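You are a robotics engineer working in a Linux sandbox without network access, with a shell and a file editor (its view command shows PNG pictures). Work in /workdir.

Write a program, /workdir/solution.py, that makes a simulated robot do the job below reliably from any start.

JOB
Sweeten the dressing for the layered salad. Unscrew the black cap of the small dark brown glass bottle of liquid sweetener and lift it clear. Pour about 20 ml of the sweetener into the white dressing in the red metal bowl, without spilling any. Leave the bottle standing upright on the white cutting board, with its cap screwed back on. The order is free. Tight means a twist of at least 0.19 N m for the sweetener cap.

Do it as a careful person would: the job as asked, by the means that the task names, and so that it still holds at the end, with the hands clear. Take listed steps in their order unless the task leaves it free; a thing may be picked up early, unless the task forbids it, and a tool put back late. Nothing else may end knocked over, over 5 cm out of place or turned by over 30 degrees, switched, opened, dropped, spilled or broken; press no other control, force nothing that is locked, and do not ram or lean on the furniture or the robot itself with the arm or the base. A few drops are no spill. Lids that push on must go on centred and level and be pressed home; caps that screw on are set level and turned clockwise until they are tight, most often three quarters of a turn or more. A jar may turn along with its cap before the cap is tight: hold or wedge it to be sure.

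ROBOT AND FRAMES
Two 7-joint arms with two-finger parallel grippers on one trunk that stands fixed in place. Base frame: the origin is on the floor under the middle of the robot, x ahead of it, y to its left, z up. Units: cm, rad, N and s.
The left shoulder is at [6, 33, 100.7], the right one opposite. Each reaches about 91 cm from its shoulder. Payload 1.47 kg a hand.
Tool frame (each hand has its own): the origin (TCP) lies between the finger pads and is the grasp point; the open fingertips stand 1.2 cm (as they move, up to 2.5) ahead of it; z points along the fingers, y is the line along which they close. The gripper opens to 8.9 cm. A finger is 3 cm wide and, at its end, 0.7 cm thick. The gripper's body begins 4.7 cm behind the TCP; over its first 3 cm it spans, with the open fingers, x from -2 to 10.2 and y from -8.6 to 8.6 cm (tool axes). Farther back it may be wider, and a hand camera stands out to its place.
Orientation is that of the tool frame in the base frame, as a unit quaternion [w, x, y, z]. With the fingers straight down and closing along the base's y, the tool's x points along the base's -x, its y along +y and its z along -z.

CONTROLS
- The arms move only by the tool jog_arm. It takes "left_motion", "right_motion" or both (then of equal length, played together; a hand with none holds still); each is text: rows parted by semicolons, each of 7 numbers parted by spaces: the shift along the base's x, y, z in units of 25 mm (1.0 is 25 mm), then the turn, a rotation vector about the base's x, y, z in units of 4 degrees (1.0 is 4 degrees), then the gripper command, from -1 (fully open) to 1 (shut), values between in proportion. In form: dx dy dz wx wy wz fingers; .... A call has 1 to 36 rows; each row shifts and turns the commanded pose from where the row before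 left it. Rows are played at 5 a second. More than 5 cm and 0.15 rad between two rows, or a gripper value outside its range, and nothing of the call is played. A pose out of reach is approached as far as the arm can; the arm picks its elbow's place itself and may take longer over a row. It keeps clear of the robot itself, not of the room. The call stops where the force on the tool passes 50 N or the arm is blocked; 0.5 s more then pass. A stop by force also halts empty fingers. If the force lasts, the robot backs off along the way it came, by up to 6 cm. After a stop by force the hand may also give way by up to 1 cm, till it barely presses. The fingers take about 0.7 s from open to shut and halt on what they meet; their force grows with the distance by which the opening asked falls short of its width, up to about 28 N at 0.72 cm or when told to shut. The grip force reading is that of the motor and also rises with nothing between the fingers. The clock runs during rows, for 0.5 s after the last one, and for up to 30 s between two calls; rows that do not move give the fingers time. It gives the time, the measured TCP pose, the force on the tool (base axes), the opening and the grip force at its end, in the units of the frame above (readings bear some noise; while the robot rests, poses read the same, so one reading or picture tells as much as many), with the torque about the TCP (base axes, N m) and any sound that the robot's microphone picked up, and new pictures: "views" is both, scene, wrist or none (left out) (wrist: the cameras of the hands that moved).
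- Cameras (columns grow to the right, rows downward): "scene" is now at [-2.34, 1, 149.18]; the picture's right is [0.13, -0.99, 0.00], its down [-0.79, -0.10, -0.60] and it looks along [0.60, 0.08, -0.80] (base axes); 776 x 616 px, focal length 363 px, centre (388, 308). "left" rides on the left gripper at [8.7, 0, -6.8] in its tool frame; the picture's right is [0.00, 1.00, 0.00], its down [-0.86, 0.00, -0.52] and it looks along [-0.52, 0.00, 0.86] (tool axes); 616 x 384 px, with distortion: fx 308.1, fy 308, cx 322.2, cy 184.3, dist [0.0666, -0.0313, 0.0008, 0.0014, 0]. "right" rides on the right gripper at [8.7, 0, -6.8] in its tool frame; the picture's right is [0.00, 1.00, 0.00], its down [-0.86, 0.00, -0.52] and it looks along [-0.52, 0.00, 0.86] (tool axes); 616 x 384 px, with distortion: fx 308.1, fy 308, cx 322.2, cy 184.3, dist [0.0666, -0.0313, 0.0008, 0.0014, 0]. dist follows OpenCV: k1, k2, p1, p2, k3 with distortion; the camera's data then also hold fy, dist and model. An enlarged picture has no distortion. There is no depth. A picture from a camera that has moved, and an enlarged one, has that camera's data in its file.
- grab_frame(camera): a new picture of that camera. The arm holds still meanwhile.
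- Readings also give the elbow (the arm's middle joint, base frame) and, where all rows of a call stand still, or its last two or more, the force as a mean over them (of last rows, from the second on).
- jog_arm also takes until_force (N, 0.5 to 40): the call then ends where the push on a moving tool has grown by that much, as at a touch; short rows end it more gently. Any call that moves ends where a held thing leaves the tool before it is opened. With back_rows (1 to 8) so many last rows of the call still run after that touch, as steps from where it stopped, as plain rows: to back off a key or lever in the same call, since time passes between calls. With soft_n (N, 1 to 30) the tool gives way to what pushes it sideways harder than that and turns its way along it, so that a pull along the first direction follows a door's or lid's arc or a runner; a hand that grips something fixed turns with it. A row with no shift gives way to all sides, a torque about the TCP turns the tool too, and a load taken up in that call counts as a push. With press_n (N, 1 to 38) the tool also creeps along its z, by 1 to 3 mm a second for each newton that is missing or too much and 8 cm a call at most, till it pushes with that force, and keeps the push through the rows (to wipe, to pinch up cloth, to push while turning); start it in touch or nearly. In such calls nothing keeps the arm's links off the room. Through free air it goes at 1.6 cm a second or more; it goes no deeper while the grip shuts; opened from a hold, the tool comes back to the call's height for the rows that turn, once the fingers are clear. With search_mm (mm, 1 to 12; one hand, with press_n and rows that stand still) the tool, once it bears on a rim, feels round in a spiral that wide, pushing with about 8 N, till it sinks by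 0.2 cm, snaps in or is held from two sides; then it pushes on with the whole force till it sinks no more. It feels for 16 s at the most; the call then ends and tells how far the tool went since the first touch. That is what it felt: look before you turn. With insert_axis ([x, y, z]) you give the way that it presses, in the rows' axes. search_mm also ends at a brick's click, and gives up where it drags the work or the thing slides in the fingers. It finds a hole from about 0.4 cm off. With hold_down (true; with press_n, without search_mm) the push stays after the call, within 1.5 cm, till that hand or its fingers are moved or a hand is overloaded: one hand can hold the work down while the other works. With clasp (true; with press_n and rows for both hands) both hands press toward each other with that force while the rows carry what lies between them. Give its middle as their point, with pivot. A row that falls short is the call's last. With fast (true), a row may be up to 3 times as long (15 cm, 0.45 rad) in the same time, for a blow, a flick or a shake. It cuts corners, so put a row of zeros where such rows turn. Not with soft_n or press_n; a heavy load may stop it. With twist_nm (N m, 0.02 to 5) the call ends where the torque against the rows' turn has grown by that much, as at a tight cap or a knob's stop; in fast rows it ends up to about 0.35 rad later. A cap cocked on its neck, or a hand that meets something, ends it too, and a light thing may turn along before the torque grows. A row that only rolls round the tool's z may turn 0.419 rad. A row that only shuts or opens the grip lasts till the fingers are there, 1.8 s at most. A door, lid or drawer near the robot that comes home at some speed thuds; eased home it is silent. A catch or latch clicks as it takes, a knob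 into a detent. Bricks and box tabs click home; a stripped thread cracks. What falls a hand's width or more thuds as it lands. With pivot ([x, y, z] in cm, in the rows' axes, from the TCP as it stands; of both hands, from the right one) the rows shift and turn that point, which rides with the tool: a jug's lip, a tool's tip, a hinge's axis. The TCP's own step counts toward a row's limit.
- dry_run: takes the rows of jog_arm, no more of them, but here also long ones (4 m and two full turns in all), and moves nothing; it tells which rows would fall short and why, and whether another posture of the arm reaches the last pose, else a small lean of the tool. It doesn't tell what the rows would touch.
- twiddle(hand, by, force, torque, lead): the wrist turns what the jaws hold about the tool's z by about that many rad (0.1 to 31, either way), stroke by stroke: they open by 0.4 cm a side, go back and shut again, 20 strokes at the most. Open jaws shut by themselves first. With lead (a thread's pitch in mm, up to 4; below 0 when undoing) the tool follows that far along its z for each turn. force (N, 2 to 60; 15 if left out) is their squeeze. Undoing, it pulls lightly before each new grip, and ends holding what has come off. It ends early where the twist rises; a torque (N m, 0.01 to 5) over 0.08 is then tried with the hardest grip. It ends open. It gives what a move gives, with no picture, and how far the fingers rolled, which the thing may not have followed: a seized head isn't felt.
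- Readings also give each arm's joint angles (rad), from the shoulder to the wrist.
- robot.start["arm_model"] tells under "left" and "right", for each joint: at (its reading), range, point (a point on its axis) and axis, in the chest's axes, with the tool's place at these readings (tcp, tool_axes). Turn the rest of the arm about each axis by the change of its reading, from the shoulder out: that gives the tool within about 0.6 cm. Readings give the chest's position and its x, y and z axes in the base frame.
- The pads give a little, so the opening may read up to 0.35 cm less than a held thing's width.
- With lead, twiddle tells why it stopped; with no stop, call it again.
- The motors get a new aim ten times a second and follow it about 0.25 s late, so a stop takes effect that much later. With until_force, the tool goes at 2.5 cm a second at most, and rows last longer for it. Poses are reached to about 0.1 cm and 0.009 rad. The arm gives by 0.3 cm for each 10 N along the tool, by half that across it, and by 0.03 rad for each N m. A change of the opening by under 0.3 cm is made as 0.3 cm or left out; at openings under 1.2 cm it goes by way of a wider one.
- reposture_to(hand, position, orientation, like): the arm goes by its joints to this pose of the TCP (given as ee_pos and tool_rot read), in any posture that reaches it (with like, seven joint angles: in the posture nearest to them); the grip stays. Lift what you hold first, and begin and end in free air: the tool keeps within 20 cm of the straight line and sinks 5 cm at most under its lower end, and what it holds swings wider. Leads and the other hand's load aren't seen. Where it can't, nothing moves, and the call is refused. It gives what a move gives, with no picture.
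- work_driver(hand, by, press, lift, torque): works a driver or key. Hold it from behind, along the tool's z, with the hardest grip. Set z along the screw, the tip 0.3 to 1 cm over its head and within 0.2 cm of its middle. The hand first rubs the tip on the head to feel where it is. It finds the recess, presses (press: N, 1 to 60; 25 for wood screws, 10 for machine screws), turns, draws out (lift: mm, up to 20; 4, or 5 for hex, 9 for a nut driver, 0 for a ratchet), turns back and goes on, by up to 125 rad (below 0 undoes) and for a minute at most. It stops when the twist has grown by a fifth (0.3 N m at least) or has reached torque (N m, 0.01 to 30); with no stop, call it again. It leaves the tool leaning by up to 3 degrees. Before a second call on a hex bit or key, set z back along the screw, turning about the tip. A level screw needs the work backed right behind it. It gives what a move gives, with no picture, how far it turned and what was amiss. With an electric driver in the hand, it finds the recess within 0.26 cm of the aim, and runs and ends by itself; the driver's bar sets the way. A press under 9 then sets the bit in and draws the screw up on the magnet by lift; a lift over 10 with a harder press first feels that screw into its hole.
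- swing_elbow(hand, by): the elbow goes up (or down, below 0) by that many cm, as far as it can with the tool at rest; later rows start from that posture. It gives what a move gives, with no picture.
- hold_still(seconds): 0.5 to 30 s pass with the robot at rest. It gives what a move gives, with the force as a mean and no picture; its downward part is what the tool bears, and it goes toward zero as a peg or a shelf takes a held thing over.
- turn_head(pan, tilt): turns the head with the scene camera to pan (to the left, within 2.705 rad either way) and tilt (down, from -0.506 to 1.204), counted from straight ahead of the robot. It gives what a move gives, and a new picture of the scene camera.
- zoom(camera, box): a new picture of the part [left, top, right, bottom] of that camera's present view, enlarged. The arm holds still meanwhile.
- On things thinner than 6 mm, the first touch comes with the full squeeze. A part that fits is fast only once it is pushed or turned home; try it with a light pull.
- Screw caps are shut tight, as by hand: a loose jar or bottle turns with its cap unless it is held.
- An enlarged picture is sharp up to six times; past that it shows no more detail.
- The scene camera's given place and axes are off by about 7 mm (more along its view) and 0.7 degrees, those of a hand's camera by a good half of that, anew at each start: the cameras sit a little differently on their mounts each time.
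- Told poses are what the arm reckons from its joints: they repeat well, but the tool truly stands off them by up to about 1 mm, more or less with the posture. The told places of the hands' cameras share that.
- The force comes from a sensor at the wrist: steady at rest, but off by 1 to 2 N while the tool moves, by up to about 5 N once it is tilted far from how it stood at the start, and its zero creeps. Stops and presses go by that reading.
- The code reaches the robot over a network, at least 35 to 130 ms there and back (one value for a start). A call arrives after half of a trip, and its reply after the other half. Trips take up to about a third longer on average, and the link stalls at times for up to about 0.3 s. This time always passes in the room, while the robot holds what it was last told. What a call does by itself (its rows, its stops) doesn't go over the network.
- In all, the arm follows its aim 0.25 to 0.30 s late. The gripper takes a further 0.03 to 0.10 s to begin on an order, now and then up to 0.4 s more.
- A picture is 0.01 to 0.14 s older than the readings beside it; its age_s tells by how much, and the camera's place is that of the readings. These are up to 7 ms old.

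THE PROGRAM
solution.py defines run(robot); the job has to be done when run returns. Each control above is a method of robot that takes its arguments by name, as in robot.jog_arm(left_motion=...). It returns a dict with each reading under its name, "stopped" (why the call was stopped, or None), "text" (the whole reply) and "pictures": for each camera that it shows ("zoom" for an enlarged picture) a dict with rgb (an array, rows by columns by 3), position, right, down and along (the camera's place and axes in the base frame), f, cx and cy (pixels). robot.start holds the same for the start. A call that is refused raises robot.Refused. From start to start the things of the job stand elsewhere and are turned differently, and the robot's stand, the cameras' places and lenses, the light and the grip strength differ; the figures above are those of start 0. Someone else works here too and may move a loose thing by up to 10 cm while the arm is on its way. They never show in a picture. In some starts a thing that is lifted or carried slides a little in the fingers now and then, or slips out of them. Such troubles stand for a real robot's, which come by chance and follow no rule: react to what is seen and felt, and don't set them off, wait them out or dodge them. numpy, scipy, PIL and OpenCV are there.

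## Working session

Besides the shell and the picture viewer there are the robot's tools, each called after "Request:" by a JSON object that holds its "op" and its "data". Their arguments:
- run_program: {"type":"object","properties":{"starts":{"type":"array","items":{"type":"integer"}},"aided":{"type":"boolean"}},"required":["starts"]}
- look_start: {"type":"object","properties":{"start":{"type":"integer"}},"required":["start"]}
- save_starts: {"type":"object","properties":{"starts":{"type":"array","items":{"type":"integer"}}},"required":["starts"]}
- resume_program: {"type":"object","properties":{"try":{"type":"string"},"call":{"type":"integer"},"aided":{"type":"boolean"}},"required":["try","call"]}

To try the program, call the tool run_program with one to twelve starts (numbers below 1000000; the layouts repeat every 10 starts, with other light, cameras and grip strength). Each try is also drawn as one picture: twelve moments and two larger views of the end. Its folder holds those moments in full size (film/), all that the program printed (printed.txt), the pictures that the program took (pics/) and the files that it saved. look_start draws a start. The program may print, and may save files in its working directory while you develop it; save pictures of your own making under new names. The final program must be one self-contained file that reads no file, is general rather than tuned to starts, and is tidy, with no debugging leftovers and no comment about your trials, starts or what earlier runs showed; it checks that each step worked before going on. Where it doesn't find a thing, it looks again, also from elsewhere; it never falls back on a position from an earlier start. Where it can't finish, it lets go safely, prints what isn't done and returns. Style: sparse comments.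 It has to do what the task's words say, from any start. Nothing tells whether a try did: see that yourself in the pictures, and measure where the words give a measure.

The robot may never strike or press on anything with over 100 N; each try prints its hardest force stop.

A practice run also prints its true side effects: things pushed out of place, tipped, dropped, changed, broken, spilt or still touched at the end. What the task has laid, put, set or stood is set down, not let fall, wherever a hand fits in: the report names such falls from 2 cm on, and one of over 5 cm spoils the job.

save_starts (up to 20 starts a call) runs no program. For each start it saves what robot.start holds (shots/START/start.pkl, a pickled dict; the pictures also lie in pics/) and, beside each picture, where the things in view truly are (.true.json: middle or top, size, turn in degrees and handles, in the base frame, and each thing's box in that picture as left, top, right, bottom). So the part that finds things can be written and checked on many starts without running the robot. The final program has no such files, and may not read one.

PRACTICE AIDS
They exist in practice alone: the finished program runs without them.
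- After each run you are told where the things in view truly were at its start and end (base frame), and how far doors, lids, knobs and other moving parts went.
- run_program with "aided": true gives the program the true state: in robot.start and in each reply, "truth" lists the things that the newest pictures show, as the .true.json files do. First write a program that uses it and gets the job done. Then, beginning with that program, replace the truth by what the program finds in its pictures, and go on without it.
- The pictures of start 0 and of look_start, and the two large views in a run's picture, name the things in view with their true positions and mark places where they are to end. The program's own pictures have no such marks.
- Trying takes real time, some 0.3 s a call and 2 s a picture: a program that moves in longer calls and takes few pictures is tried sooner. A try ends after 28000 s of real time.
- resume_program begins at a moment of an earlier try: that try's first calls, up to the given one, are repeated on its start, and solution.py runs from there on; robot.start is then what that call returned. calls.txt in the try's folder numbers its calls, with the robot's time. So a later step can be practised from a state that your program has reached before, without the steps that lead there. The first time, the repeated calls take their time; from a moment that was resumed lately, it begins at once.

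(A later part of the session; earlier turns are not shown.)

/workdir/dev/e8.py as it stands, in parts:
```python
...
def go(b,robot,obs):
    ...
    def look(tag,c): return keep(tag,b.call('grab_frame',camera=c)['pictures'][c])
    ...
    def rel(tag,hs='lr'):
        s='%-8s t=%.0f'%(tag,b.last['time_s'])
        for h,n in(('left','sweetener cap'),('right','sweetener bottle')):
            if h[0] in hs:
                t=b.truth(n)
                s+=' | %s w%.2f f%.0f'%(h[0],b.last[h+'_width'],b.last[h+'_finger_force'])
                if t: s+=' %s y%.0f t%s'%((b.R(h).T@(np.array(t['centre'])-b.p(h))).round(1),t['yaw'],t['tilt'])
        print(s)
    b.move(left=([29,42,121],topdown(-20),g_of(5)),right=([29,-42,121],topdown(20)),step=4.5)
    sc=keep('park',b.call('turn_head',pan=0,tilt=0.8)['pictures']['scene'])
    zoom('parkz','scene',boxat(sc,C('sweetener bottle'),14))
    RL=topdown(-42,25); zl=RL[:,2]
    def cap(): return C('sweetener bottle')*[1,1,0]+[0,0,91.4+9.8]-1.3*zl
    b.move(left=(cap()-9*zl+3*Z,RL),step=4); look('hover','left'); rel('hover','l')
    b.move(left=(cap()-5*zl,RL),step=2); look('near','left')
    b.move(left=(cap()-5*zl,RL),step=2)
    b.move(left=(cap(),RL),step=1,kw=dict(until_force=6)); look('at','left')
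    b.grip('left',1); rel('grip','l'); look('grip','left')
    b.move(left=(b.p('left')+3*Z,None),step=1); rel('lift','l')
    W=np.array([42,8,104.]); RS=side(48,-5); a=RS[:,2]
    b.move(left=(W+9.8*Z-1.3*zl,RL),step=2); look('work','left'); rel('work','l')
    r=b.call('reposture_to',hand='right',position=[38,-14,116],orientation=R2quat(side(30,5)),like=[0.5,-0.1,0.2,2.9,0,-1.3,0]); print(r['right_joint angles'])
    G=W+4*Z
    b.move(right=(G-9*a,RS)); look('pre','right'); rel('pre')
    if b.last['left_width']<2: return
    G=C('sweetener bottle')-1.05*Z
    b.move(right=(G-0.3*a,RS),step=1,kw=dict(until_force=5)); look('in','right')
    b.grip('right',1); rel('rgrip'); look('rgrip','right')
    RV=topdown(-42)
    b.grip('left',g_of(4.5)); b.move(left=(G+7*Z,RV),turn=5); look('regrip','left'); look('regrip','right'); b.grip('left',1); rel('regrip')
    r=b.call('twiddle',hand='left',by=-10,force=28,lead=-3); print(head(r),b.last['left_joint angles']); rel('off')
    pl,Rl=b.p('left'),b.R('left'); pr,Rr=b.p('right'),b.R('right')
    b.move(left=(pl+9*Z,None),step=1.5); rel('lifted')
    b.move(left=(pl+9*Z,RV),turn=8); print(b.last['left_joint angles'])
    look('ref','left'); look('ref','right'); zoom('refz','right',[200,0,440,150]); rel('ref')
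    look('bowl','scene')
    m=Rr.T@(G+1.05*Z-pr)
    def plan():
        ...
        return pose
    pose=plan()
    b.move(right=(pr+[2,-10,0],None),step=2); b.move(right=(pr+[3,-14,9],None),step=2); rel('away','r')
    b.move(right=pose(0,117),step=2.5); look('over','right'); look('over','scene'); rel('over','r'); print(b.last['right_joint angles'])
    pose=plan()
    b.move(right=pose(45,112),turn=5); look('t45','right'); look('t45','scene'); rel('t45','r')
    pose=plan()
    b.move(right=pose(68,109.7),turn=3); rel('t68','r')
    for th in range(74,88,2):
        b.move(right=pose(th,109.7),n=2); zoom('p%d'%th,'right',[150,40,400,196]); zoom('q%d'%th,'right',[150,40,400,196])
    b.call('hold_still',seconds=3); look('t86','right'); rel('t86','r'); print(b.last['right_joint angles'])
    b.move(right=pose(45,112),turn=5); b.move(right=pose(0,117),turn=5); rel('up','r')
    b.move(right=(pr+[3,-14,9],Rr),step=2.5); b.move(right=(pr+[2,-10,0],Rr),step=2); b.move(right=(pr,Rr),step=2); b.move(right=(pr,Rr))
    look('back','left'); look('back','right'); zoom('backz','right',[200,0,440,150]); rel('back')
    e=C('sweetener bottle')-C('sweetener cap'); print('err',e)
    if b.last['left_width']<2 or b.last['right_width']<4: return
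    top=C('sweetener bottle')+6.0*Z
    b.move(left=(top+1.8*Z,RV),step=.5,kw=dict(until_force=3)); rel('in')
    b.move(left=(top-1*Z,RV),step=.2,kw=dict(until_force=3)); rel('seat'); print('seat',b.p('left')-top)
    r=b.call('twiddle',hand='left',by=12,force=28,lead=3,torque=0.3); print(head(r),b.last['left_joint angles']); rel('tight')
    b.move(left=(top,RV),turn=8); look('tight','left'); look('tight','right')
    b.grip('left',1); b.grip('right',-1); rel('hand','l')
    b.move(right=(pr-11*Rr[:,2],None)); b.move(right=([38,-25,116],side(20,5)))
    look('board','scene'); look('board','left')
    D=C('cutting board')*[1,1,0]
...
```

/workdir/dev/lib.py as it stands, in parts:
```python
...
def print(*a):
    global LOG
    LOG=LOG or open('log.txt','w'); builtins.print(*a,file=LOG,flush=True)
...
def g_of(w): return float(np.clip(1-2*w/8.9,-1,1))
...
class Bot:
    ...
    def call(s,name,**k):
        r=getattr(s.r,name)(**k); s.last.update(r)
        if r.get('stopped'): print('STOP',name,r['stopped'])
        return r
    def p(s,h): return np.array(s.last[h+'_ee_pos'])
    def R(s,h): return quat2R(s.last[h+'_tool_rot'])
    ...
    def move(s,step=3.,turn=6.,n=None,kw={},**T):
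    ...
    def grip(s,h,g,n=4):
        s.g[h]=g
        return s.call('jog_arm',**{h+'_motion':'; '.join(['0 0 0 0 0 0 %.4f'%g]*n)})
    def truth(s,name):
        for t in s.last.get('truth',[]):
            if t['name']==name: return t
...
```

Request:
{"op": "resume_program", "data": {"try": "012_start8", "call": 76, "aided": true}}

```text
start 8: the program ran to its end; ended at 143 s after 13 calls; force stops 0; side effects: sweetener is still touched; picture: runs/013_start8/film.png
truly, at the start (base frame, cm): sweetener bottle middle [53.0, 3.0, 96.5], turned 0.0 degrees; steel bowl middle [45.6, -19.1, 95.8], turned -92.0 degrees; cutting board middle [46.1, 28.4, 91.9], turned 12.0 degrees; sweetener cap middle [53.0, 3.0, 99.1], turned 0.0 degrees
truly, at the end (base frame, cm): sweetener bottle middle [42.0, 8.0, 109.1], turned -1.0 degrees; steel bowl middle [45.6, -19.1, 95.8], turned -92.0 degrees; cutting board middle [46.1, 28.4, 91.9], turned 12.0 degrees; sweetener cap middle [42.1, 8.0, 111.9], turned -119.0 degrees; jar lid middle [69.5, 11.0, 92.2], turned 0.0 degrees; spoon middle [68.5, 2.5, 92.3], turned 4.0 degrees; lettuce scrap middle [57.7, 35.3, 91.5], turned 30.0 degrees; measure drawer middle [53.0, -2.5, 75.4], slid to 0.0 (shut 0.0, open 38.0); lettuce scrap middle [57.0, 37.0, 91.5], turned 100.0 degrees; lettuce scrap middle [43.5, 42.0, 92.5], turned 25.0 degrees; lettuce scrap middle [50.2, 42.0, 92.5], turned 110.0 degrees
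truly, parts that move: measure drawer slides from 0 (shut) to 380 (open) mm: 0 at the start, 0 to 0 on the way, 0 at the end; kitchen scale tare button slides from 0 (shut) to 2 (open) mm: -0 at the start, -0 to -0 on the way, -0 at the end; towel drawer slides from 0 (shut) to 380 (open) mm: 0 at the start, 0 to 0 on the way, 0 at the end
```

```bash
cd /workdir; d=$(ls -d runs/* | tail -1); cut -c1-600 $d/log.txt
```

```text
start t104 [ 42.07   8.02 116.77] w 2.72 F [-0.1, 0.1, -0.3] T [-0.01, -0.01, 0.0] cap-bot [0.2 0.  4.4] 1.0 0 -1.0 0
d1 t105 [ 42.09   8.03 116.68] w 2.72 F [-0.3, 0.3, -0.1] T [-0.04, -0.02, -0.01] cap-bot [0.2 0.  4.3] 1.0 0 -1.0 0
d2 t106 [ 42.09   8.01 116.46] w 2.72 F [-0.1, 0.4, -0.1] T [-0.05, -0.01, -0.01] cap-bot [0.2 0.  4. ] 1.0 0 -1.0 0
d3 t107 [ 42.06   8.02 116.34] w 2.72 F [-0.3, 0.2, -0.2] T [-0.02, -0.02, -0.01] cap-bot [0.2 0.  3.9] 1.0 0 -1.0 0
d4 t108 [ 42.05   8.   116.24] w 2.72 F [0.0, -0.2, 2.0] T [0.01, 0.01, -0.01] cap-bot [0.2 0.  3.9] 1.0 0 -1.0 0
d5 t109 [ 42.11   8.02 116.17] w 2.72 F [-0.1, 0.3, 4.8] T [-0.04, 0.05, -0.01] cap-bot [0.2 0.  3.9] 2.0 0 -1.0 0
d6 t110 [ 42.07   8.02 116.05] w 2.72 F [-0.4, 0.4, 7.9] T [-0.08, 0.08, -0.02] cap-bot [0.2 0.  3.9] 1.0 0 -1.0 0
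d7 t111 [ 42.06   7.99 116.02] w 2.72 F [0.0, 0.0, 11.6] T [0.04, 0.08, -0.01] cap-bot [0.2 0.  3.9] 1.0 0 -1.0 0
up t112 [ 42.08   8.01 116.07] w 2.72 F [-1.0, 0.1, 12.4] T [0.0, 0.04, 0.0] cap-bot [0.2 0.  3.9] 1.0 0 -1.0 0

tw t120 [ 42.     8.1  114.42] w 4.12 F [-0.4, 0.4, -0.6] T [-0.05, -0.05, 0.0] cap-bot [0.1 0.  2.8] -114.0 0 -1.0 0
STOP twiddle the twist at the wrist rose to the torque asked for

tw t131 [ 42.08   7.92 114.69] w 4.12 F [-0.5, 0.2, -0.7] T [-0.01, -0.05, -0.01] cap-bot [0.1 0.  2.8] -116.0 0 -1.0 0
time_s: 131.2
left_ee_pos: [42.08, 7.92, 114.69]
left_tool_rot: [-0.001, 0.982, 0.187, 0.001]
left_force: [-0.5, 0.2, -0.7]
left_mean force: [-0.34, 0.14, -0.47]
left_torque: [-0.01, -0.05, -0.01]
left_width: 4.12
left_finger_force: 0.1
left_joint angles: [0.799, -0.098, -0.176, 1.63, -0.019, 1.607, 0.997]
left_elbow: [8.19, 31.99, 130.39]
right_ee_pos: [41.79, 7.77, 108.01]
right_tool_rot: [-0.299, 0.619, 0.276, 0.672]
right_force: [0.2, 0.4, -2.4]
right_mean force: [0.29, 0.45, -2.41]
right_torque: [0.09, -0.08, -0.01]
right_width: 4.76
right_finger_force: 27.9
right_joint angles: [-0.065, 0.394, 1.026, 2.576, 0.056, -1.325, -0.356]
right_elbow: [20.0, -29.4, 126.68]
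chest position: [-0.0, -0.01, 100.71]
chest axes: [[1.0, 0.0, 0.0], [0.0, 1.0, 0.0], [0.0, 0.0, 1.0]]
head pan, tilt: [0.0, 0.799]
fingers rolled: 0.017
strokes: 2
stopped: the twist at the wrist rose to the torque asked for
STOP twiddle the twist at the wrist rose to the torque asked for
time_s: 142.7
left_ee_pos: [42.1, 7.93, 114.72]
left_tool_rot: [-0.001, 0.986, 0.164, 0.001]
left_force: [0.0, 0.0, -0.2]
left_mean force: [-0.08, 0.05, -0.28]
left_torque: [0.0, 0.02, -0.01]
left_width: 4.12
left_finger_force: 0.1
left_joint angles: [0.789, -0.098, -0.168, 1.63, -0.019, 1.609, 0.951]
left_elbow: [8.19, 31.99, 130.39]
right_ee_pos: [41.79, 7.77, 108.01]
right_tool_rot: [-0.299, 0.619, 0.276, 0.672]
right_force: [0.3, 0.7, -2.6]
right_mean force: [0.35, 0.5, -2.54]
right_torque: [0.12, -0.11, -0.04]
right_width: 4.76
right_finger_force: 27.3
right_joint angles: [-0.065, 0.394, 1.026, 2.576, 0.056, -1.325, -0.356]
right_elbow: [20.0, -29.4, 126.68]
chest position: [-0.0, -0.01, 100.71]
chest axes: [[1.0, 0.0, 0.0], [0.0, 1.0, 0.0], [0.0, 0.0, 1.0]]
head pan, tilt: [0.0, 0.799]
fingers rolled: 0.017
strokes: 2
stopped: the twist at the wrist rose to the torque asked for
tw t143 [ 42.1    7.93 114.72] w 4.12 F [0.0, 0.0, -0.2] T [0.0, 0.02, -0.01] cap-bot [0.1 0.  2.8] -119.0 0 -1.0 0
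```

```bash
cd /workdir; cat > dev/e9.py <<'E'
def head(r): return r['text'].split('time_s')[0][:300].replace('\n',' ')+' // '+r['text'].split('head pan, tilt')[1].split(']',1)[1].replace('\n',' ')[:400]
def run(robot):
    b=Bot(robot); b.g['left']=b.g['right']=1.
    b.call('grab_frame',camera='right')
    def st(tag):
        B,C=b.truth('sweetener bottle'),b.truth('sweetener cap')
        print(tag,'t%.0f'%b.last['time_s'],b.p('left'),'w',b.last['left_width'],'F',b.last['left_force'],'T',b.last['left_torque'],'cap-bot',(np.array(C['centre'])-B['centre']).round(2),C['yaw'],C['tilt'],B['yaw'],B['tilt'])
    st('start'); p=b.p('left'); R=b.R('left')
    b.move(left=(p-2*Z,R),step=.2,kw=dict(until_force=2.5)); st('touch')
    r=b.call('jog_arm',left_motion='; '.join(['0 0 0 0 0 0 1']*3),press_n=5,search_mm=5); print(head(r),list(r)[-6:]); st('search')
    b.call('zoom',camera='right',box=[200,0,440,200])
    for i in range(10):
        r=b.call('twiddle',hand='left',by=1.5,force=28,lead=3,torque=0.3); print(head(r)); st('tw')
        if r['stopped']: break
    b.call('zoom',camera='right',box=[200,0,440,200])
E
cat dev/lib.py dev/e9.py > solution.py
```

```text
(no output)
```

Request:
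{"op": "resume_program", "data": {"try": "012_start8", "call": 76, "aided": true}}

```text
start 8: the program ran to its end; ended at 146 s after 9 calls; force stops 0; side effects: sweetener is still touched; picture: runs/014_start8/film.png
truly, at the start (base frame, cm): sweetener bottle middle [53.0, 3.0, 96.5], turned 0.0 degrees; steel bowl middle [45.6, -19.1, 95.8], turned -92.0 degrees; cutting board middle [46.1, 28.4, 91.9], turned 12.0 degrees; sweetener cap middle [53.0, 3.0, 99.1], turned 0.0 degrees
truly, at the end (base frame, cm): sweetener bottle middle [42.1, 8.0, 108.8], turned -2.0 degrees; steel bowl middle [45.6, -19.1, 95.8], turned -92.0 degrees; cutting board middle [46.1, 28.4, 91.9], turned 12.0 degrees; sweetener cap middle [42.1, 8.0, 111.4], turned 92.0 degrees; jar lid middle [69.5, 11.0, 92.2], turned 0.0 degrees; spoon middle [68.5, 2.5, 92.3], turned 4.0 degrees; measure drawer middle [53.0, -2.5, 75.4], slid to 0.0 (shut 0.0, open 38.0); lettuce scrap middle [57.7, 35.3, 91.5], turned 30.0 degrees; lettuce scrap middle [57.0, 37.0, 91.5], turned 100.0 degrees; lettuce scrap middle [43.5, 42.0, 92.5], turned 25.0 degrees; lettuce scrap middle [50.2, 42.0, 92.5], turned 110.0 degrees
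truly, parts that move: measure drawer slides from 0 (shut) to 380 (open) mm: 0 at the start, 0 to 0 on the way, 0 at the end
```

```bash
cd /workdir; d=$(ls -d runs/* | tail -1); cut -c1-600 $d/log.txt
```

```text
start t104 [ 42.07   8.02 116.77] w 2.72 F [-0.1, 0.1, -0.3] T [-0.01, -0.01, 0.0] cap-bot [0.2 0.  4.4] 1.0 0 -1.0 0
STOP jog_arm stopped in row 6 (left hand): the force on the tool changed by as much as was asked; the commanded pose now lies on the row's line, as far along as the tool got
SHORT left [ 42.1   8.  114.8] [ 42.11   8.02 116.15] 
touch t106 [ 42.11   8.02 116.15] w 2.72 F [-0.1, 0.2, -0.2] T [-0.04, -0.01, 0.0] cap-bot [0.2 0.  3.9] 1.0 0 -1.0 0
STOP jog_arm stopped in row 3 (left hand): it sank and bears again, or is held from two sides; the commanded pose is now the measured one
 //  stopped in row 3 (left hand): it sank and bears again, or is held from two sides; the commanded pose is now the measured one ['chest position', 'chest axes', 'head pan, tilt', 'stopped in row 3 (left hand)', 'truth', 'pictures']
search t112 [ 42.06   8.06 115.09] w 2.72 F [-0.7, 0.4, 0.8] T [-0.02, -0.04, -0.01] cap-bot [0.  0.  2.9] 1.0 1 -1.0 1
 //  fingers rolled: 1.501 strokes: 2
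tw t119 [ 42.05   8.07 115.  ] w 4.12 F [-0.4, 0.1, 0.0] T [-0.01, -0.06, 0.0] cap-bot [0.  0.  2.9] -85.0 1 -1.0 1
 //  fingers rolled: 1.501 strokes: 2
tw t127 [ 42.08   7.96 114.92] w 4.12 F [0.0, -0.1, -0.6] T [0.01, 0.02, -0.01] cap-bot [0.  0.  2.8] -170.0 1 -1.0 1
 //  fingers rolled: 1.501 strokes: 2
tw t134 [ 42.14   7.95 114.83] w 4.12 F [-0.4, -0.1, -0.1] T [0.02, -0.05, -0.01] cap-bot [0.  0.  2.7] 104.0 1 -1.0 1
STOP twiddle the twist at the wrist rose to the torque asked for
 //  fingers rolled: 0.017 strokes: 2 stopped: the twist at the wrist rose to the torque asked for
tw t146 [ 42.1    7.96 114.8 ] w 4.12 F [0.0, 0.2, -0.3] T [-0.02, 0.01, 0.0] cap-bot [0.  0.  2.6] 92.0 1 -2.0 1
```

```bash
cd /workdir; python3 - <<'E'
s=open('dev/e8.py').read()
s=s.replace("def head(r): return r['text'].split('time_s')[0][:300].replace('\\n',' ')",
"def head(r): return r['text'].split('time_s')[0][:300].replace('\\n',' ')+' // '+r['text'].split('head pan, tilt')[1].split(']',1)[1].replace('\\n',' ')[:200]")
a=s.index("    top=C('sweetener bottle')+6.0*Z"); 
s=s[:a]+'''    top=pl*[1,1,0]+(C('sweetener bottle')[2]+6.0)*Z
    gap=lambda: print('gap',(C('sweetener cap')-C('sweetener bottle')).round(1),b.p('left'))
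    b.move(left=(top+1.8*Z,RV),step=.5,kw=dict(until_force=3)); rel('in')
    b.move(left=(top-1*Z,RV),step=.2,kw=dict(until_force=2.5)); rel('touch'); gap()
    r=b.call('jog_arm',left_motion='; '.join(['0 0 0 0 0 0 1']*3),press_n=5,search_mm=7); rel('seat'); gap()
    r=b.call('twiddle',hand='left',by=9,force=28,lead=3,torque=0.3); print(head(r),b.last['left_joint angles']); rel('tight'); gap()
    b.g['left']=g_of(4.5)
    b.move(left=(None,RV),turn=8); look('tight','left'); look('tight','right')
    b.grip('left',1); b.grip('right',-1); rel('hand','l')
    b.move(right=(pr-11*Rr[:,2],None))
    look('board','scene'); look('board','left')
    D=C('cutting board')*[1,1,0]
    b.move(left=(D+108*Z,None),step=2); look('above','left'); look('above','scene'); rel('above','l')
    D=C('cutting board')*[1,1,0]
    b.move(left=(D+105.5*Z,None),step=2); b.move(left=(D+102*Z,None),step=.4,kw=dict(until_force=4)); rel('set','l'); print(b.p('left'))
    b.grip('left',g_of(5)); b.move(left=(D+112*Z,None),step=2); look('end','left'); b.move(left=([29,42,121],None)); sc=look('end','scene'); gap()
'''
s=s.replace("look('at','left')","pass").replace("look('in','right')","pass").replace("; look('regrip','left')","")
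s=s.replace("for th in range(74,88,2):","for th in range(76,88,2):")
open('dev/e8.py','w').write(s)
E
cat dev/lib.py dev/e8.py > solution.py
```

```text
(no output)
```

Request:
{"op": "run_program", "data": {"starts": [20,21,22,23,24,25,26,27,28,29], "aided": true}}

```text
start 20: the program ran to its end; ended at 168 s after 91 calls; force stops 0; side effects: none; picture: runs/015_start20/film.png
truly, at the start (base frame, cm): sweetener bottle middle [53.0, -2.0, 96.5], turned 0.0 degrees; steel bowl middle [64.7, -19.8, 95.8], turned 10.0 degrees; cutting board middle [46.1, 23.4, 91.9], turned 12.0 degrees; sweetener cap middle [53.0, -2.0, 99.1], turned 0.0 degrees; lettuce scrap middle [43.5, 37.0, 92.5], turned 25.0 degrees
truly, at the end (base frame, cm): sweetener bottle middle [46.1, 23.5, 97.5], turned -4.0 degrees; steel bowl middle [64.7, -19.8, 95.8], turned 10.0 degrees; cutting board middle [46.1, 23.4, 91.9], turned 12.0 degrees; sweetener cap middle [46.1, 23.5, 100.1], turned 42.0 degrees; lettuce scrap middle [43.5, 37.0, 92.5], turned 25.0 degrees; lettuce scrap middle [50.2, 37.0, 92.5], turned 110.0 degrees; lettuce scrap middle [44.9, 54.6, 91.5], turned 50.0 degrees; lettuce scrap middle [50.0, 46.5, 91.5], turned 20.0 degrees; measure drawer middle [53.0, -7.5, 75.4], slid to 0.0 (shut 0.0, open 38.0); jar lid middle [69.5, 6.0, 92.2], turned 0.0 degrees; onion bowl middle [56.9, 52.7, 94.7], turned 0.0 degrees; spoon middle [68.5, -2.5, 92.3], turned 4.0 degrees; lettuce scrap middle [57.7, 30.3, 91.5], turned 30.0 degrees; lettuce scrap middle [57.0, 32.0, 91.5], turned 100.0 degrees
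truly, parts that move: measure drawer slides from 0 (shut) to 380 (open) mm: 0 at the start, 0 to 0 on the way, 0 at the end; timer dial turns from 0 (shut) to 355 (open) degrees: 0 at the start, 0 to 0 on the way, 0 at the end; cutlery drawer slides from 0 (shut) to 380 (open) mm: 0 at the start, 0 to 0 on the way, 0 at the end

start 21: the program ran to its end; ended at 147 s after 91 calls; force stops 0; side effects: none; picture: runs/015_start21/film.png
truly, at the start (base frame, cm): sweetener bottle middle [53.0, 3.0, 96.5], turned 0.0 degrees; steel bowl middle [66.2, -13.0, 95.8], turned 7.0 degrees; cutting board middle [46.1, 28.4, 91.9], turned 12.0 degrees; sweetener cap middle [53.0, 3.0, 99.1], turned 0.0 degrees
truly, at the end (base frame, cm): sweetener bottle middle [46.1, 28.4, 97.5], turned -3.0 degrees; steel bowl middle [66.2, -13.0, 95.8], turned 7.0 degrees; cutting board middle [46.1, 28.4, 91.9], turned 12.0 degrees; sweetener cap middle [46.1, 28.4, 100.2], turned -153.0 degrees; lettuce scrap middle [43.5, 42.0, 92.5], turned 25.0 degrees; lettuce scrap middle [50.2, 42.0, 92.5], turned 110.0 degrees; measure drawer middle [53.0, -2.5, 75.4], slid to 0.0 (shut 0.0, open 38.0); lettuce scrap middle [50.0, 51.5, 91.5], turned 20.0 degrees; lettuce scrap middle [44.9, 59.6, 91.5], turned 50.0 degrees; jar lid middle [69.5, 11.0, 92.2], turned 0.0 degrees; spoon middle [68.5, 2.5, 92.3], turned 4.0 degrees; lettuce scrap middle [57.0, 37.0, 91.5], turned 100.0 degrees; onion bowl middle [56.9, 57.7, 94.7], turned 0.0 degrees; lettuce scrap middle [57.7, 35.3, 91.5], turned 30.0 degrees
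truly, parts that move: measure drawer slides from 0 (shut) to 380 (open) mm: 0 at the start, 0 to 0 on the way, 0 at the end; timer dial turns from 0 (shut) to 355 (open) degrees: 0 at the start, 0 to 0 on the way, 0 at the end; cutlery drawer slides from 0 (shut) to 380 (open) mm: 0 at the start, 0 to 0 on the way, 0 at the end; salt spout turns from 0 (shut) to 55 (open) degrees: 0 at the start, 0 to 0 on the way, 0 at the end

start 22: the program ran to its end; ended at 147 s after 91 calls; force stops 0; side effects: none; picture: runs/015_start22/film.png
truly, at the start (base frame, cm): sweetener bottle middle [53.0, -2.0, 96.5], turned 0.0 degrees; steel bowl middle [50.8, -17.3, 95.8], turned 180.0 degrees; cutting board middle [46.1, 23.4, 91.9], turned 12.0 degrees; sweetener cap middle [53.0, -2.0, 99.1], turned 0.0 degrees
truly, at the end (base frame, cm): sweetener bottle middle [46.1, 23.4, 97.5], turned -4.0 degrees; steel bowl middle [50.8, -17.3, 95.8], turned 180.0 degrees; cutting board middle [46.1, 23.4, 91.9], turned 12.0 degrees; sweetener cap middle [46.1, 23.4, 100.1], turned 95.0 degrees; lettuce scrap middle [43.5, 37.0, 92.5], turned 25.0 degrees; lettuce scrap middle [44.9, 54.6, 91.5], turned 50.0 degrees; lettuce scrap middle [50.2, 37.0, 92.5], turned 110.0 degrees; lettuce scrap middle [50.0, 46.5, 91.5], turned 20.0 degrees; measure drawer middle [53.0, -7.5, 75.4], slid to 0.0 (shut 0.0, open 38.0); jar lid middle [69.5, 6.0, 92.2], turned 0.0 degrees; spoon middle [68.5, -2.5, 92.3], turned 4.0 degrees; onion bowl middle [56.9, 52.7, 94.7], turned 0.0 degrees; lettuce scrap middle [57.7, 30.3, 91.5], turned 30.0 degrees; lettuce scrap middle [57.0, 32.0, 91.5], turned 100.0 degrees
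truly, parts that move: measure drawer slides from 0 (shut) to 380 (open) mm: 0 at the start, 0 to 0 on the way, 0 at the end; timer dial turns from 0 (shut) to 355 (open) degrees: 0 at the start, 0 to 0 on the way, 0 at the end; cutlery drawer slides from 0 (shut) to 380 (open) mm: 0 at the start, 0 to 0 on the way, 0 at the end

start 23: the program ran to its end; ended at 151 s after 91 calls; force stops 0; side effects: none; picture: runs/015_start23/film.png
truly, at the start (base frame, cm): sweetener bottle middle [48.0, 3.0, 96.5], turned 0.0 degrees; steel bowl middle [54.1, -12.2, 95.8], turned 91.0 degrees; cutting board middle [41.1, 28.4, 91.9], turned 12.0 degrees; sweetener cap middle [48.0, 3.0, 99.1], turned 0.0 degrees; lettuce scrap middle [38.5, 42.0, 92.5], turned 25.0 degrees; lettuce scrap middle [45.2, 42.0, 92.5], turned 110.0 degrees; lettuce scrap middle [52.7, 35.3, 91.5], turned 30.0 degrees; lettuce scrap middle [52.0, 37.0, 91.5], turned 100.0 degrees
truly, at the end (base frame, cm): sweetener bottle middle [39.2, 26.6, 97.5], turned -3.0 degrees; steel bowl middle [54.1, -12.2, 95.8], turned 91.0 degrees; cutting board middle [41.1, 28.4, 91.9], turned 12.0 degrees; sweetener cap middle [39.2, 26.6, 100.1], turned 92.0 degrees; lettuce scrap middle [38.5, 42.0, 92.5], turned 25.0 degrees; lettuce scrap middle [45.2, 42.0, 92.5], turned 110.0 degrees; measure drawer middle [48.0, -2.5, 75.4], slid to 0.0 (shut 0.0, open 38.0); lettuce scrap middle [45.0, 51.5, 91.5], turned 20.0 degrees; jar lid middle [64.5, 11.0, 92.2], turned 0.0 degrees; spoon middle [63.5, 2.5, 92.3], turned 4.0 degrees; lettuce scrap middle [39.9, 59.6, 91.5], turned 50.0 degrees; lettuce scrap middle [52.0, 37.0, 91.5], turned 100.0 degrees; lettuce scrap middle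 [52.7, 35.3, 91.5], turned 30.0 degrees; onion bowl middle [51.9, 57.7, 94.7], turned 0.0 degrees; pea bowl middle [59.5, -34.0, 94.4], turned 0.0 degrees
truly, parts that move: kitchen scale tare button slides from 0 (shut) to 2 (open) mm: -0 at the start, -0 to -0 on the way, -0 at the end; measure drawer slides from 0 (shut) to 380 (open) mm: 0 at the start, 0 to 0 on the way, 0 at the end; timer dial turns from 0 (shut) to 355 (open) degrees: 0 at the start, 0 to 0 on the way, 0 at the end; cutlery drawer slides from 0 (shut) to 380 (open) mm: 0 at the start, 0 to 0 on the way, 0 at the end

start 24: the program ran to its end; ended at 152 s after 91 calls; force stops 0; side effects: none; picture: runs/015_start24/film.png
truly, at the start (base frame, cm): sweetener bottle middle [58.0, 3.0, 96.5], turned 0.0 degrees; steel bowl middle [68.2, -11.9, 95.8], turned 90.0 degrees; cutting board middle [51.1, 28.4, 91.9], turned 12.0 degrees; sweetener cap middle [58.0, 3.0, 99.1], turned 0.0 degrees
truly, at the end (base frame, cm): sweetener bottle middle [51.2, 28.5, 97.5], turned -3.0 degrees; steel bowl middle [68.2, -11.9, 95.8], turned 90.0 degrees; cutting board middle [51.1, 28.4, 91.9], turned 12.0 degrees; sweetener cap middle [51.2, 28.5, 100.1], turned 95.0 degrees; lettuce scrap middle [48.5, 42.0, 92.5], turned 25.0 degrees; lettuce scrap middle [55.2, 42.0, 92.5], turned 110.0 degrees; measure drawer middle [58.0, -2.5, 75.4], slid to 0.0 (shut 0.0, open 38.0); lettuce scrap middle [49.9, 59.6, 91.5], turned 50.0 degrees; lettuce scrap middle [55.0, 51.5, 91.5], turned 20.0 degrees; jar lid middle [74.5, 11.0, 92.2], turned 0.0 degrees; lettuce scrap middle [62.0, 37.0, 91.5], turned 100.0 degrees; spoon middle [73.5, 2.5, 92.3], turned 4.0 degrees
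truly, parts that move: measure drawer slides from 0 (shut) to 380 (open) mm: 0 at the start, 0 to 0 on the way, 0 at the end; timer dial turns from 0 (shut) to 355 (open) degrees: 0 at the start, 0 to 0 on the way, 0 at the end; cutlery drawer slides from 0 (shut) to 380 (open) mm: 0 at the start, 0 to 0 on the way, 0 at the end; salt spout turns from 0 (shut) to 55 (open) degrees: 0 at the start, 0 to 0 on the way, 0 at the end

start 25: the program ran to its end; ended at 157 s after 91 calls; force stops 0; side effects: none; picture: runs/015_start25/film.png
truly, at the start (base frame, cm): sweetener bottle middle [58.0, -2.0, 96.5], turned 0.0 degrees; steel bowl middle [68.7, -19.5, 95.8], turned -167.0 degrees; cutting board middle [51.1, 23.4, 91.9], turned 12.0 degrees; sweetener cap middle [58.0, -2.0, 99.1], turned 0.0 degrees; lettuce scrap middle [48.5, 37.0, 92.5], turned 25.0 degrees; lettuce scrap middle [55.2, 37.0, 92.5], turned 110.0 degrees
truly, at the end (base frame, cm): sweetener bottle middle [52.6, 24.9, 97.5], turned -4.0 degrees; steel bowl middle [68.7, -19.5, 95.8], turned -167.0 degrees; cutting board middle [51.1, 23.4, 91.9], turned 12.0 degrees; sweetener cap middle [52.6, 24.9, 100.1], turned 93.0 degrees; lettuce scrap middle [48.5, 37.0, 92.5], turned 25.0 degrees; lettuce scrap middle [49.9, 54.6, 91.5], turned 50.0 degrees; lettuce scrap middle [55.2, 37.0, 92.5], turned 110.0 degrees; lettuce scrap middle [55.0, 46.5, 91.5], turned 20.0 degrees; measure drawer middle [58.0, -7.5, 75.4], slid to 0.0 (shut 0.0, open 38.0); jar lid middle [74.5, 6.0, 92.2], turned 0.0 degrees; onion bowl middle [61.9, 52.7, 94.7], turned 0.0 degrees; lettuce scrap middle [62.7, 30.3, 91.5], turned 30.0 degrees; spoon middle [73.5, -2.5, 92.3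], turned 4.0 degrees
truly, parts that move: measure drawer slides from 0 (shut) to 380 (open) mm: 0 at the start, 0 to 0 on the way, 0 at the end; timer dial turns from 0 (shut) to 355 (open) degrees: 0 at the start, 0 to 0 on the way, 0 at the end; cutlery drawer slides from 0 (shut) to 380 (open) mm: 0 at the start, 0 to 0 on the way, 0 at the end

start 26: the program ran to its end; ended at 156 s after 91 calls; force stops 0; side effects: none; picture: runs/015_start26/film.png
truly, at the start (base frame, cm): sweetener bottle middle [53.0, -2.0, 96.5], turned 0.0 degrees; steel bowl middle [61.0, -17.4, 95.8], turned -2.0 degrees; cutting board middle [46.1, 23.4, 91.9], turned 12.0 degrees; sweetener cap middle [53.0, -2.0, 99.1], turned 0.0 degrees
truly, at the end (base frame, cm): sweetener bottle middle [45.8, 23.3, 97.5], turned -4.0 degrees; steel bowl middle [61.0, -17.4, 95.8], turned -2.0 degrees; cutting board middle [46.1, 23.4, 91.9], turned 12.0 degrees; sweetener cap middle [45.8, 23.3, 100.1], turned 92.0 degrees; lettuce scrap middle [43.5, 37.0, 92.5], turned 25.0 degrees; lettuce scrap middle [50.2, 37.0, 92.5], turned 110.0 degrees; lettuce scrap middle [44.9, 54.6, 91.5], turned 50.0 degrees; lettuce scrap middle [50.0, 46.5, 91.5], turned 20.0 degrees; measure drawer middle [53.0, -7.5, 75.4], slid to 0.0 (shut 0.0, open 38.0); jar lid middle [69.5, 6.0, 92.2], turned 0.0 degrees; spoon middle [68.5, -2.5, 92.3], turned 4.0 degrees; onion bowl middle [56.9, 52.7, 94.7], turned 0.0 degrees; lettuce scrap middle [57.7, 30.3, 91.5], turned 30.0 degrees; lettuce scrap middle [57.0, 32.0, 91.5], turned 100.0 degrees
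truly, parts that move: measure drawer slides from 0 (shut) to 380 (open) mm: 0 at the start, 0 to 0 on the way, 0 at the end; timer dial turns from 0 (shut) to 355 (open) degrees: 0 at the start, 0 to 0 on the way, 0 at the end; cutlery drawer slides from 0 (shut) to 380 (open) mm: 0 at the start, 0 to 0 on the way, 0 at the end

start 27: the program ran to its end; ended at 150 s after 91 calls; force stops 0; side effects: none; picture: runs/015_start27/film.png
truly, at the start (base frame, cm): sweetener bottle middle [48.0, -2.0, 96.5], turned 0.0 degrees; steel bowl middle [50.7, -17.3, 95.8], turned 89.0 degrees; cutting board middle [41.1, 23.4, 91.9], turned 12.0 degrees; sweetener cap middle [48.0, -2.0, 99.1], turned 0.0 degrees; lettuce scrap middle [38.5, 37.0, 92.5], turned 25.0 degrees; lettuce scrap middle [52.7, 30.3, 91.5], turned 30.0 degrees; lettuce scrap middle [45.2, 37.0, 92.5], turned 110.0 degrees; lettuce scrap middle [52.0, 32.0, 91.5], turned 100.0 degrees; jar lid middle [64.5, 6.0, 92.2], turned 0.0 degrees; pea bowl middle [59.5, -39.0, 94.4], turned 0.0 degrees; spoon middle [63.5, -2.5, 92.3], turned 4.0 degrees
truly, at the end (base frame, cm): sweetener bottle middle [41.2, 23.4, 97.5], turned -2.0 degrees; steel bowl middle [50.7, -17.3, 95.8], turned 89.0 degrees; cutting board middle [41.1, 23.4, 91.9], turned 12.0 degrees; sweetener cap middle [41.2, 23.4, 100.1], turned 137.0 degrees; lettuce scrap middle [38.5, 37.0, 92.5], turned 25.0 degrees; lettuce scrap middle [45.2, 37.0, 92.5], turned 110.0 degrees; jar lid middle [64.5, 6.0, 92.2], turned 0.0 degrees; lettuce scrap middle [45.0, 46.5, 91.5], turned 20.0 degrees; lettuce scrap middle [39.9, 54.6, 91.5], turned 50.0 degrees; measure drawer middle [48.0, -7.5, 75.4],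 slid to 0.0 (shut 0.0, open 38.0); spoon middle [63.5, -2.5, 92.3], turned 4.0 degrees; onion bowl middle [51.9, 52.7, 94.7], turned 0.0 degrees; lettuce scrap middle [52.0, 32.0, 91.5], turned 100.0 degrees; lettuce scrap middle [52.7, 30.3, 91.5], turned 30.0 degrees; celery bowl middle [64.7, 44.7, 94.7], turned 0.0 degrees; salad pan middle [43.4, 73.7, 94.1], turned 9.0 degrees
truly, parts that move: measure drawer slides from 0 (shut) to 380 (open) mm: 0 at the start, 0 to 0 on the way, 0 at the end; timer dial turns from 0 (shut) to 355 (open) degrees: 0 at the start, 0 to 0 on the way, 0 at the end; cutlery drawer slides from 0 (shut) to 380 (open) mm: 0 at the start, 0 to 0 on the way, 0 at the end

start 28: the program ran to its end; ended at 156 s after 91 calls; force stops 0; side effects: none; picture: runs/015_start28/film.png
truly, at the start (base frame, cm): sweetener bottle middle [53.0, 3.0, 96.5], turned 0.0 degrees; steel bowl middle [45.6, -19.1, 95.8], turned -92.0 degrees; cutting board middle [46.1, 28.4, 91.9], turned 12.0 degrees; sweetener cap middle [53.0, 3.0, 99.1], turned 0.0 degrees
truly, at the end (base frame, cm): sweetener bottle middle [46.2, 28.3, 97.5], turned -4.0 degrees; steel bowl middle [45.6, -19.1, 95.8], turned -92.0 degrees; cutting board middle [46.1, 28.4, 91.9], turned 12.0 degrees; sweetener cap middle [46.2, 28.3, 100.1], turned 92.0 degrees; lettuce scrap middle [43.5, 42.0, 92.5], turned 25.0 degrees; lettuce scrap middle [50.2, 42.0, 92.5], turned 110.0 degrees; measure drawer middle [53.0, -2.5, 75.4], slid to 0.0 (shut 0.0, open 38.0); lettuce scrap middle [50.0, 51.5, 91.5], turned 20.0 degrees; lettuce scrap middle [44.9, 59.6, 91.5], turned 50.0 degrees; jar lid middle [69.5, 11.0, 92.2], turned 0.0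 degrees; spoon middle [68.5, 2.5, 92.3], turned 4.0 degrees; lettuce scrap middle [57.0, 37.0, 91.5], turned 100.0 degrees; onion bowl middle [56.9, 57.7, 94.7], turned 0.0 degrees; lettuce scrap middle [57.7, 35.3, 91.5], turned 30.0 degrees
truly, parts that move: measure drawer slides from 0 (shut) to 380 (open) mm: 0 at the start, 0 to 0 on the way, 0 at the end; kitchen scale tare button slides from 0 (shut) to 2 (open) mm: -0 at the start, -0 to -0 on the way, -0 at the end; towel drawer slides from 0 (shut) to 380 (open) mm: 0 at the start, 0 to 0 on the way, 0 at the end; cutlery drawer slides from 0 (shut) to 380 (open) mm: 0 at the start, 0 to 0 on the way, 0 at the end; salt spout turns from 0 (shut) to 55 (open) degrees: 0 at the start, 0 to 0 on the way, 0 at the end

start 29: the program ran to its end; ended at 171 s after 91 calls; force stops 0; side effects: none; picture: runs/015_start29/film.png
truly, at the start (base frame, cm): sweetener bottle middle [53.0, -2.0, 96.5], turned 0.0 degrees; steel bowl middle [57.0, -21.1, 95.8], turned 90.0 degrees; cutting board middle [46.1, 23.4, 91.9], turned 12.0 degrees; sweetener cap middle [53.0, -2.0, 99.1], turned 0.0 degrees; lettuce scrap middle [43.5, 37.0, 92.5], turned 25.0 degrees; lettuce scrap middle [50.2, 37.0, 92.5], turned 110.0 degrees; lettuce scrap middle [57.7, 30.3, 91.5], turned 30.0 degrees; lettuce scrap middle [57.0, 32.0, 91.5], turned 100.0 degrees; jar lid middle [69.5, 6.0, 92.2], turned 0.0 degrees
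truly, at the end (base frame, cm): sweetener bottle middle [46.1, 23.5, 97.5], turned -3.0 degrees; steel bowl middle [57.0, -21.1, 95.8], turned 90.0 degrees; cutting board middle [46.1, 23.4, 91.9], turned 12.0 degrees; sweetener cap middle [46.1, 23.5, 100.1], turned -21.0 degrees; lettuce scrap middle [43.5, 37.0, 92.5], turned 25.0 degrees; lettuce scrap middle [44.9, 54.6, 91.5], turned 50.0 degrees; lettuce scrap middle [50.2, 37.0, 92.5], turned 110.0 degrees; lettuce scrap middle [50.0, 46.5, 91.5], turned 20.0 degrees; measure drawer middle [53.0, -7.5, 75.4], slid to 0.0 (shut 0.0, open 38.0); jar lid middle [69.5, 6.0, 92.2], turned 0.0 degrees; spoon middle [68.5, -2.5, 92.3], turned 4.0 degrees; onion bowl middle [56.9, 52.7, 94.7], turned 0.0 degrees; lettuce scrap middle [57.7, 30.3, 91.5], turned 30.0 degrees; lettuce scrap middle [57.0, 32.0, 91.5], turned 100.0 degrees
truly, parts that move: measure drawer slides from 0 (shut) to 380 (open) mm: 0 at the start, 0 to 0 on the way, 0 at the end; timer dial turns from 0 (shut) to 355 (open) degrees: 0 at the start, 0 to 0 on the way, 0 at the end; cutlery drawer slides from 0 (shut) to 380 (open) mm: 0 at the start, 0 to 0 on the way, 0 at the end
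```

```bash
cd /workdir; cat > dev/slides.py <<'E'
import sys,re,glob,numpy as np
for d in sorted(glob.glob(sys.argv[1])):
    print('==',d.split('/')[-1]); prev={}
    for l in open(d+'/log.txt'):
        out=False
        for m in re.finditer(r'\| ([lr]) w([\d.]+) f(\d+) \[([^\]]*)\] y(\S+) t(\d+)',l):
            h=m[1]; v=np.array(m[4].split(),float); w=float(m[2])
            if int(m[3])<15: prev.pop(h,None); continue
            if h in prev and not l.startswith(('regrip','off')) and (np.abs(v-prev[h][0]).max()>.29 or abs(w-prev[h][1])>.04): out=True
            prev[h]=(v,w)
        if out or l.startswith(('back','gap','SOUND','Trace')) or 'rolled' in l or (l.startswith('STOP') and 'as much as was asked' not in l and 'twiddle' not in l and 'sank' not in l): print(' ',l.rstrip()[:170])
E
python3 dev/slides.py 'runs/015*'
```

```text
== 015_start20
   //  fingers rolled: -5.428 strokes: 3 stopped: it has come off its thread and is still held [1.218, -0.112, -0.564, 1.592, -0.054, 1.644, 2.192]
  away     t=63 | r w4.74 f26 [ 1.  -0.   0.3] y-3 t1
  over     t=66 | r w4.74 f27 [ 0.6 -0.1  0.2] y-38 t2
  up       t=88 | r w4.74 f26 [ 0.2 -0.1  0.1] y-39 t3
  back     t=95 | l w2.72 f28 [ 0.  -0.1  3.5] y1 t1 | r w4.74 f26 [ 0.  -0.   0.1] y-3 t3
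  gap [ 0.2  0.3 10.6] [ 42.     8.16 121.64]
  gap [-0.2  0.   3.9] [ 41.63   7.8  114.88]
   //  fingers rolled: 5.463 strokes: 4 stopped: the twist at the wrist rose to the torque asked for [0.778, -0.086, -0.145, 1.634, -0.028, 1.614, 0.532]
  gap [0.  0.  2.6] [ 41.89   7.71 113.95]
  gap [0.  0.  2.6] [ 28.97  41.99 120.97]
== 015_start21
   //  fingers rolled: -5.428 strokes: 3 stopped: it has come off its thread and is still held [1.236, -0.099, -0.581, 1.58, -0.054, 1.648, 2.199]
  lifted   t=58 | l w2.74 f28 [-0.1  0.   3.1] y-43 t0 | r w4.77 f28 [1.1 0.1 0.5] y0 t0
  ref      t=60 | l w2.66 f28 [-0.1  0.1  2.9] y7 t0 | r w4.77 f28 [1.1 0.  0.5] y0 t0
  t68      t=74 | r w4.74 f27 [0.7 0.  0.2] y-6 t68
  back     t=97 | l w2.66 f28 [-0.1  0.   2.8] y7 t0 | r w4.74 f27 [0.7 0.1 0.2] y-3 t1
  gap [0.3 0.1 3.9] [ 42.18   7.93 115.39]
  gap [-0.1  0.   2.9] [ 41.87   7.73 114.27]
   //  fingers rolled: 1.92 strokes: 3 stopped: the twist at the wrist rose to the torque asked for [1.082, -0.117, -0.421, 1.66, -0.063, 1.587, 1.34]
  gap [ 0.  -0.1  2.8] [ 41.9    7.73 114.07]
  gap [0.  0.  2.7] [ 29.03  41.97 121.  ]
== 015_start22
   //  fingers rolled: -5.428 strokes: 3 stopped: it has come off its thread and is still held [1.232, -0.11, -0.572, 1.588, -0.061, 1.639, 2.196]
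  over     t=67 | r w4.72 f27 [0.8 0.  0.4] y-10 t1
  back     t=95 | l w2.72 f28 [ 0.  -0.   3.4] y2 t1 | r w4.72 f27 [ 0.8 -0.   0.4] y-3 t1
  gap [0.2 0.  3.9] [ 42.14   7.96 116.12]
  gap [0.  0.  2.9] [ 41.94   7.88 114.99]
   //  fingers rolled: 4.52 strokes: 3 stopped: the twist at the wrist rose to the torque asked for [1.131, -0.12, -0.471, 1.644, -0.063, 1.599, -0.661]
  gap [0.  0.  2.7] [ 41.93   7.86 114.6 ]
  gap [0.  0.  2.6] [ 28.98  42.01 121.  ]
== 015_start23
   //  fingers rolled: -5.428 strokes: 3 stopped: it has come off its thread and is still held [1.241, -0.11, -0.579, 1.592, -0.059, 1.639, 2.208]
  back     t=88 | l w2.72 f28 [-0.  -0.1  3.4] y2 t0 | r w4.75 f28 [1.1 0.  0.4] y0 t0
  gap [0.  0.  2.9] [ 41.99   7.9  115.14]
  gap [0.  0.1 3. ] [ 42.12   8.03 115.  ]
   //  fingers rolled: 4.555 strokes: 3 stopped: the twist at the wrist rose to the torque asked for [1.077, -0.106, -0.44, 1.625, -0.03, 1.614, -0.641]
  gap [0.1 0.  2.6] [ 42.09   8.01 114.8 ]
  gap [0.  0.  2.6] [ 28.98  42.   120.96]
== 015_start24
   //  fingers rolled: -5.428 strokes: 3 stopped: it has come off its thread and is still held [1.248, -0.108, -0.583, 1.585, -0.065, 1.653, 2.203]
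  up       t=90 | r w4.73 f27 [0.4 0.1 0.2] y-32 t1
  back     t=97 | l w2.75 f28 [0.1 0.  3.5] y1 t1 | r w4.73 f27 [0.4 0.1 0.1] y-3 t1
  gap [0.1 0.1 3.9] [ 41.88   7.92 115.8 ]
  gap [0.  0.  2.9] [ 41.7    7.74 114.74]
   //  fingers rolled: 4.538 strokes: 3 stopped: the twist at the wrist rose to the torque asked for [1.021, -0.122, -0.363, 1.658, -0.056, 1.593, -0.7]
  gap [0.  0.  2.7] [ 41.64   7.81 114.4 ]
  gap [0.  0.  2.6] [ 29.01  42.14 120.93]
== 015_start25
   //  fingers rolled: -5.428 strokes: 3 stopped: it has come off its thread and is still held [1.232, -0.112, -0.571, 1.588, -0.059, 1.646, 2.201]
  back     t=94 | l w2.76 f28 [ 0.  -0.   3.4] y1 t1 | r w4.75 f28 [ 1.2 -0.   0.4] y-1 t1
  gap [0.  0.  2.9] [ 41.92   8.05 115.48]
  gap [0. 0. 3.] [ 41.94   8.2  115.41]
   //  fingers rolled: 4.573 strokes: 3 stopped: the twist at the wrist rose to the torque asked for [1.089, -0.108, -0.443, 1.614, -0.051, 1.632, -0.707]
  gap [0.  0.  2.6] [ 41.93   8.24 115.16]
  gap [0.  0.  2.6] [ 29.02  41.96 120.93]
== 015_start26
   //  fingers rolled: -5.428 strokes: 3 stopped: it has come off its thread and is still held [1.208, -0.113, -0.55, 1.59, -0.061, 1.642, 2.206]
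  back     t=93 | l w2.74 f28 [-0.1 -0.   3.5] y2 t1 | r w4.75 f27 [ 1.1 -0.   0.5] y0 t0
  gap [0.  0.  2.9] [ 42.02   8.05 115.35]
  gap [0.  0.  2.9] [ 42.26   8.04 115.26]
   //  fingers rolled: 4.538 strokes: 3 stopped: the twist at the wrist rose to the torque asked for [1.044, -0.096, -0.41, 1.609, -0.028, 1.621, -0.686]
  gap [0.  0.  2.6] [ 42.24   7.95 115.13]
  gap [0.  0.  2.6] [ 28.97  41.96 121.01]
== 015_start27
   //  fingers rolled: -5.428 strokes: 3 stopped: it has come off its thread and is still held [1.203, -0.105, -0.555, 1.585, -0.049, 1.646, 2.189]
  back     t=96 | l w2.72 f28 [-0.1 -0.   3.4] y9 t1 | r w4.76 f27 [1.2 0.  0.5] y0 t1
  in       t=100 | l w2.72 f28 [-0.1  0.   2.9] y9 t0 | r w4.76 f27 [1.2 0.  0.5] y0 t1
  gap [0.  0.1 3.9] [ 42.1    8.09 115.81]
  gap [0.  0.  2.9] [ 42.01   7.76 114.71]
   //  fingers rolled: 3.316 strokes: 3 stopped: the twist at the wrist rose to the torque asked for [1.072, -0.096, -0.422, 1.627, -0.049, 1.614, 0.072]
  gap [0.  0.  2.7] [ 42.06   7.76 114.42]
  gap [0.  0.  2.6] [ 28.97  41.97 121.04]
== 015_start28
   //  fingers rolled: -5.428 strokes: 3 stopped: it has come off its thread and is still held [1.236, -0.105, -0.576, 1.583, -0.058, 1.649, 2.199]
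  back     t=93 | l w2.73 f28 [ 0.1 -0.   3.3] y2 t0 | r w4.77 f28 [ 1.2 -0.   0.3] y0 t0
  gap [ 0.  -0.1  3.8] [ 41.96   7.87 116.23]
  gap [0.  0.  2.9] [ 42.13   8.09 115.2 ]
   //  fingers rolled: 4.538 strokes: 3 stopped: the twist at the wrist rose to the torque asked for [1.098, -0.113, -0.452, 1.625, -0.049, 1.616, -0.707]
  tight    t=134 | l w4.12 f0 [ 0.  -0.   3.4] y92 t0 | r w4.72 f27 [ 1.1 -0.   0.5] y-4 t0
  gap [0.  0.  2.6] [ 42.04   8.14 115.05]
  gap [0.  0.  2.6] [ 28.99  42.03 120.92]
== 015_start29
   //  fingers rolled: -5.428 strokes: 3 stopped: it has come off its thread and is still held [1.204, -0.108, -0.55, 1.595, -0.058, 1.641, 2.19]
  over     t=64 | r w4.72 f27 [ 0.8 -0.1  0.3] y-29 t2
  t45      t=67 | r w4.72 f26 [0.2 0.  0.1] y-18 t45
  back     t=94 | l w2.72 f28 [-0.1  0.   3.3] y6 t0 | r w4.72 f27 [ 0.3 -0.   0.1] y-3 t3
  gap [ 0.3  0.2 10.6] [ 42.06   8.12 121.65]
  gap [-0.2  0.1  4. ] [ 41.53   7.82 114.92]
   //  fingers rolled: 6.772 strokes: 4 stopped: the twist at the wrist rose to the torque asked for [0.712, -0.086, -0.075, 1.648, -0.031, 1.607, 0.394]
  gap [0.  0.  2.6] [ 41.75   7.63 113.48]
  gap [0.  0.  2.6] [ 28.91  42.08 121.05]
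```

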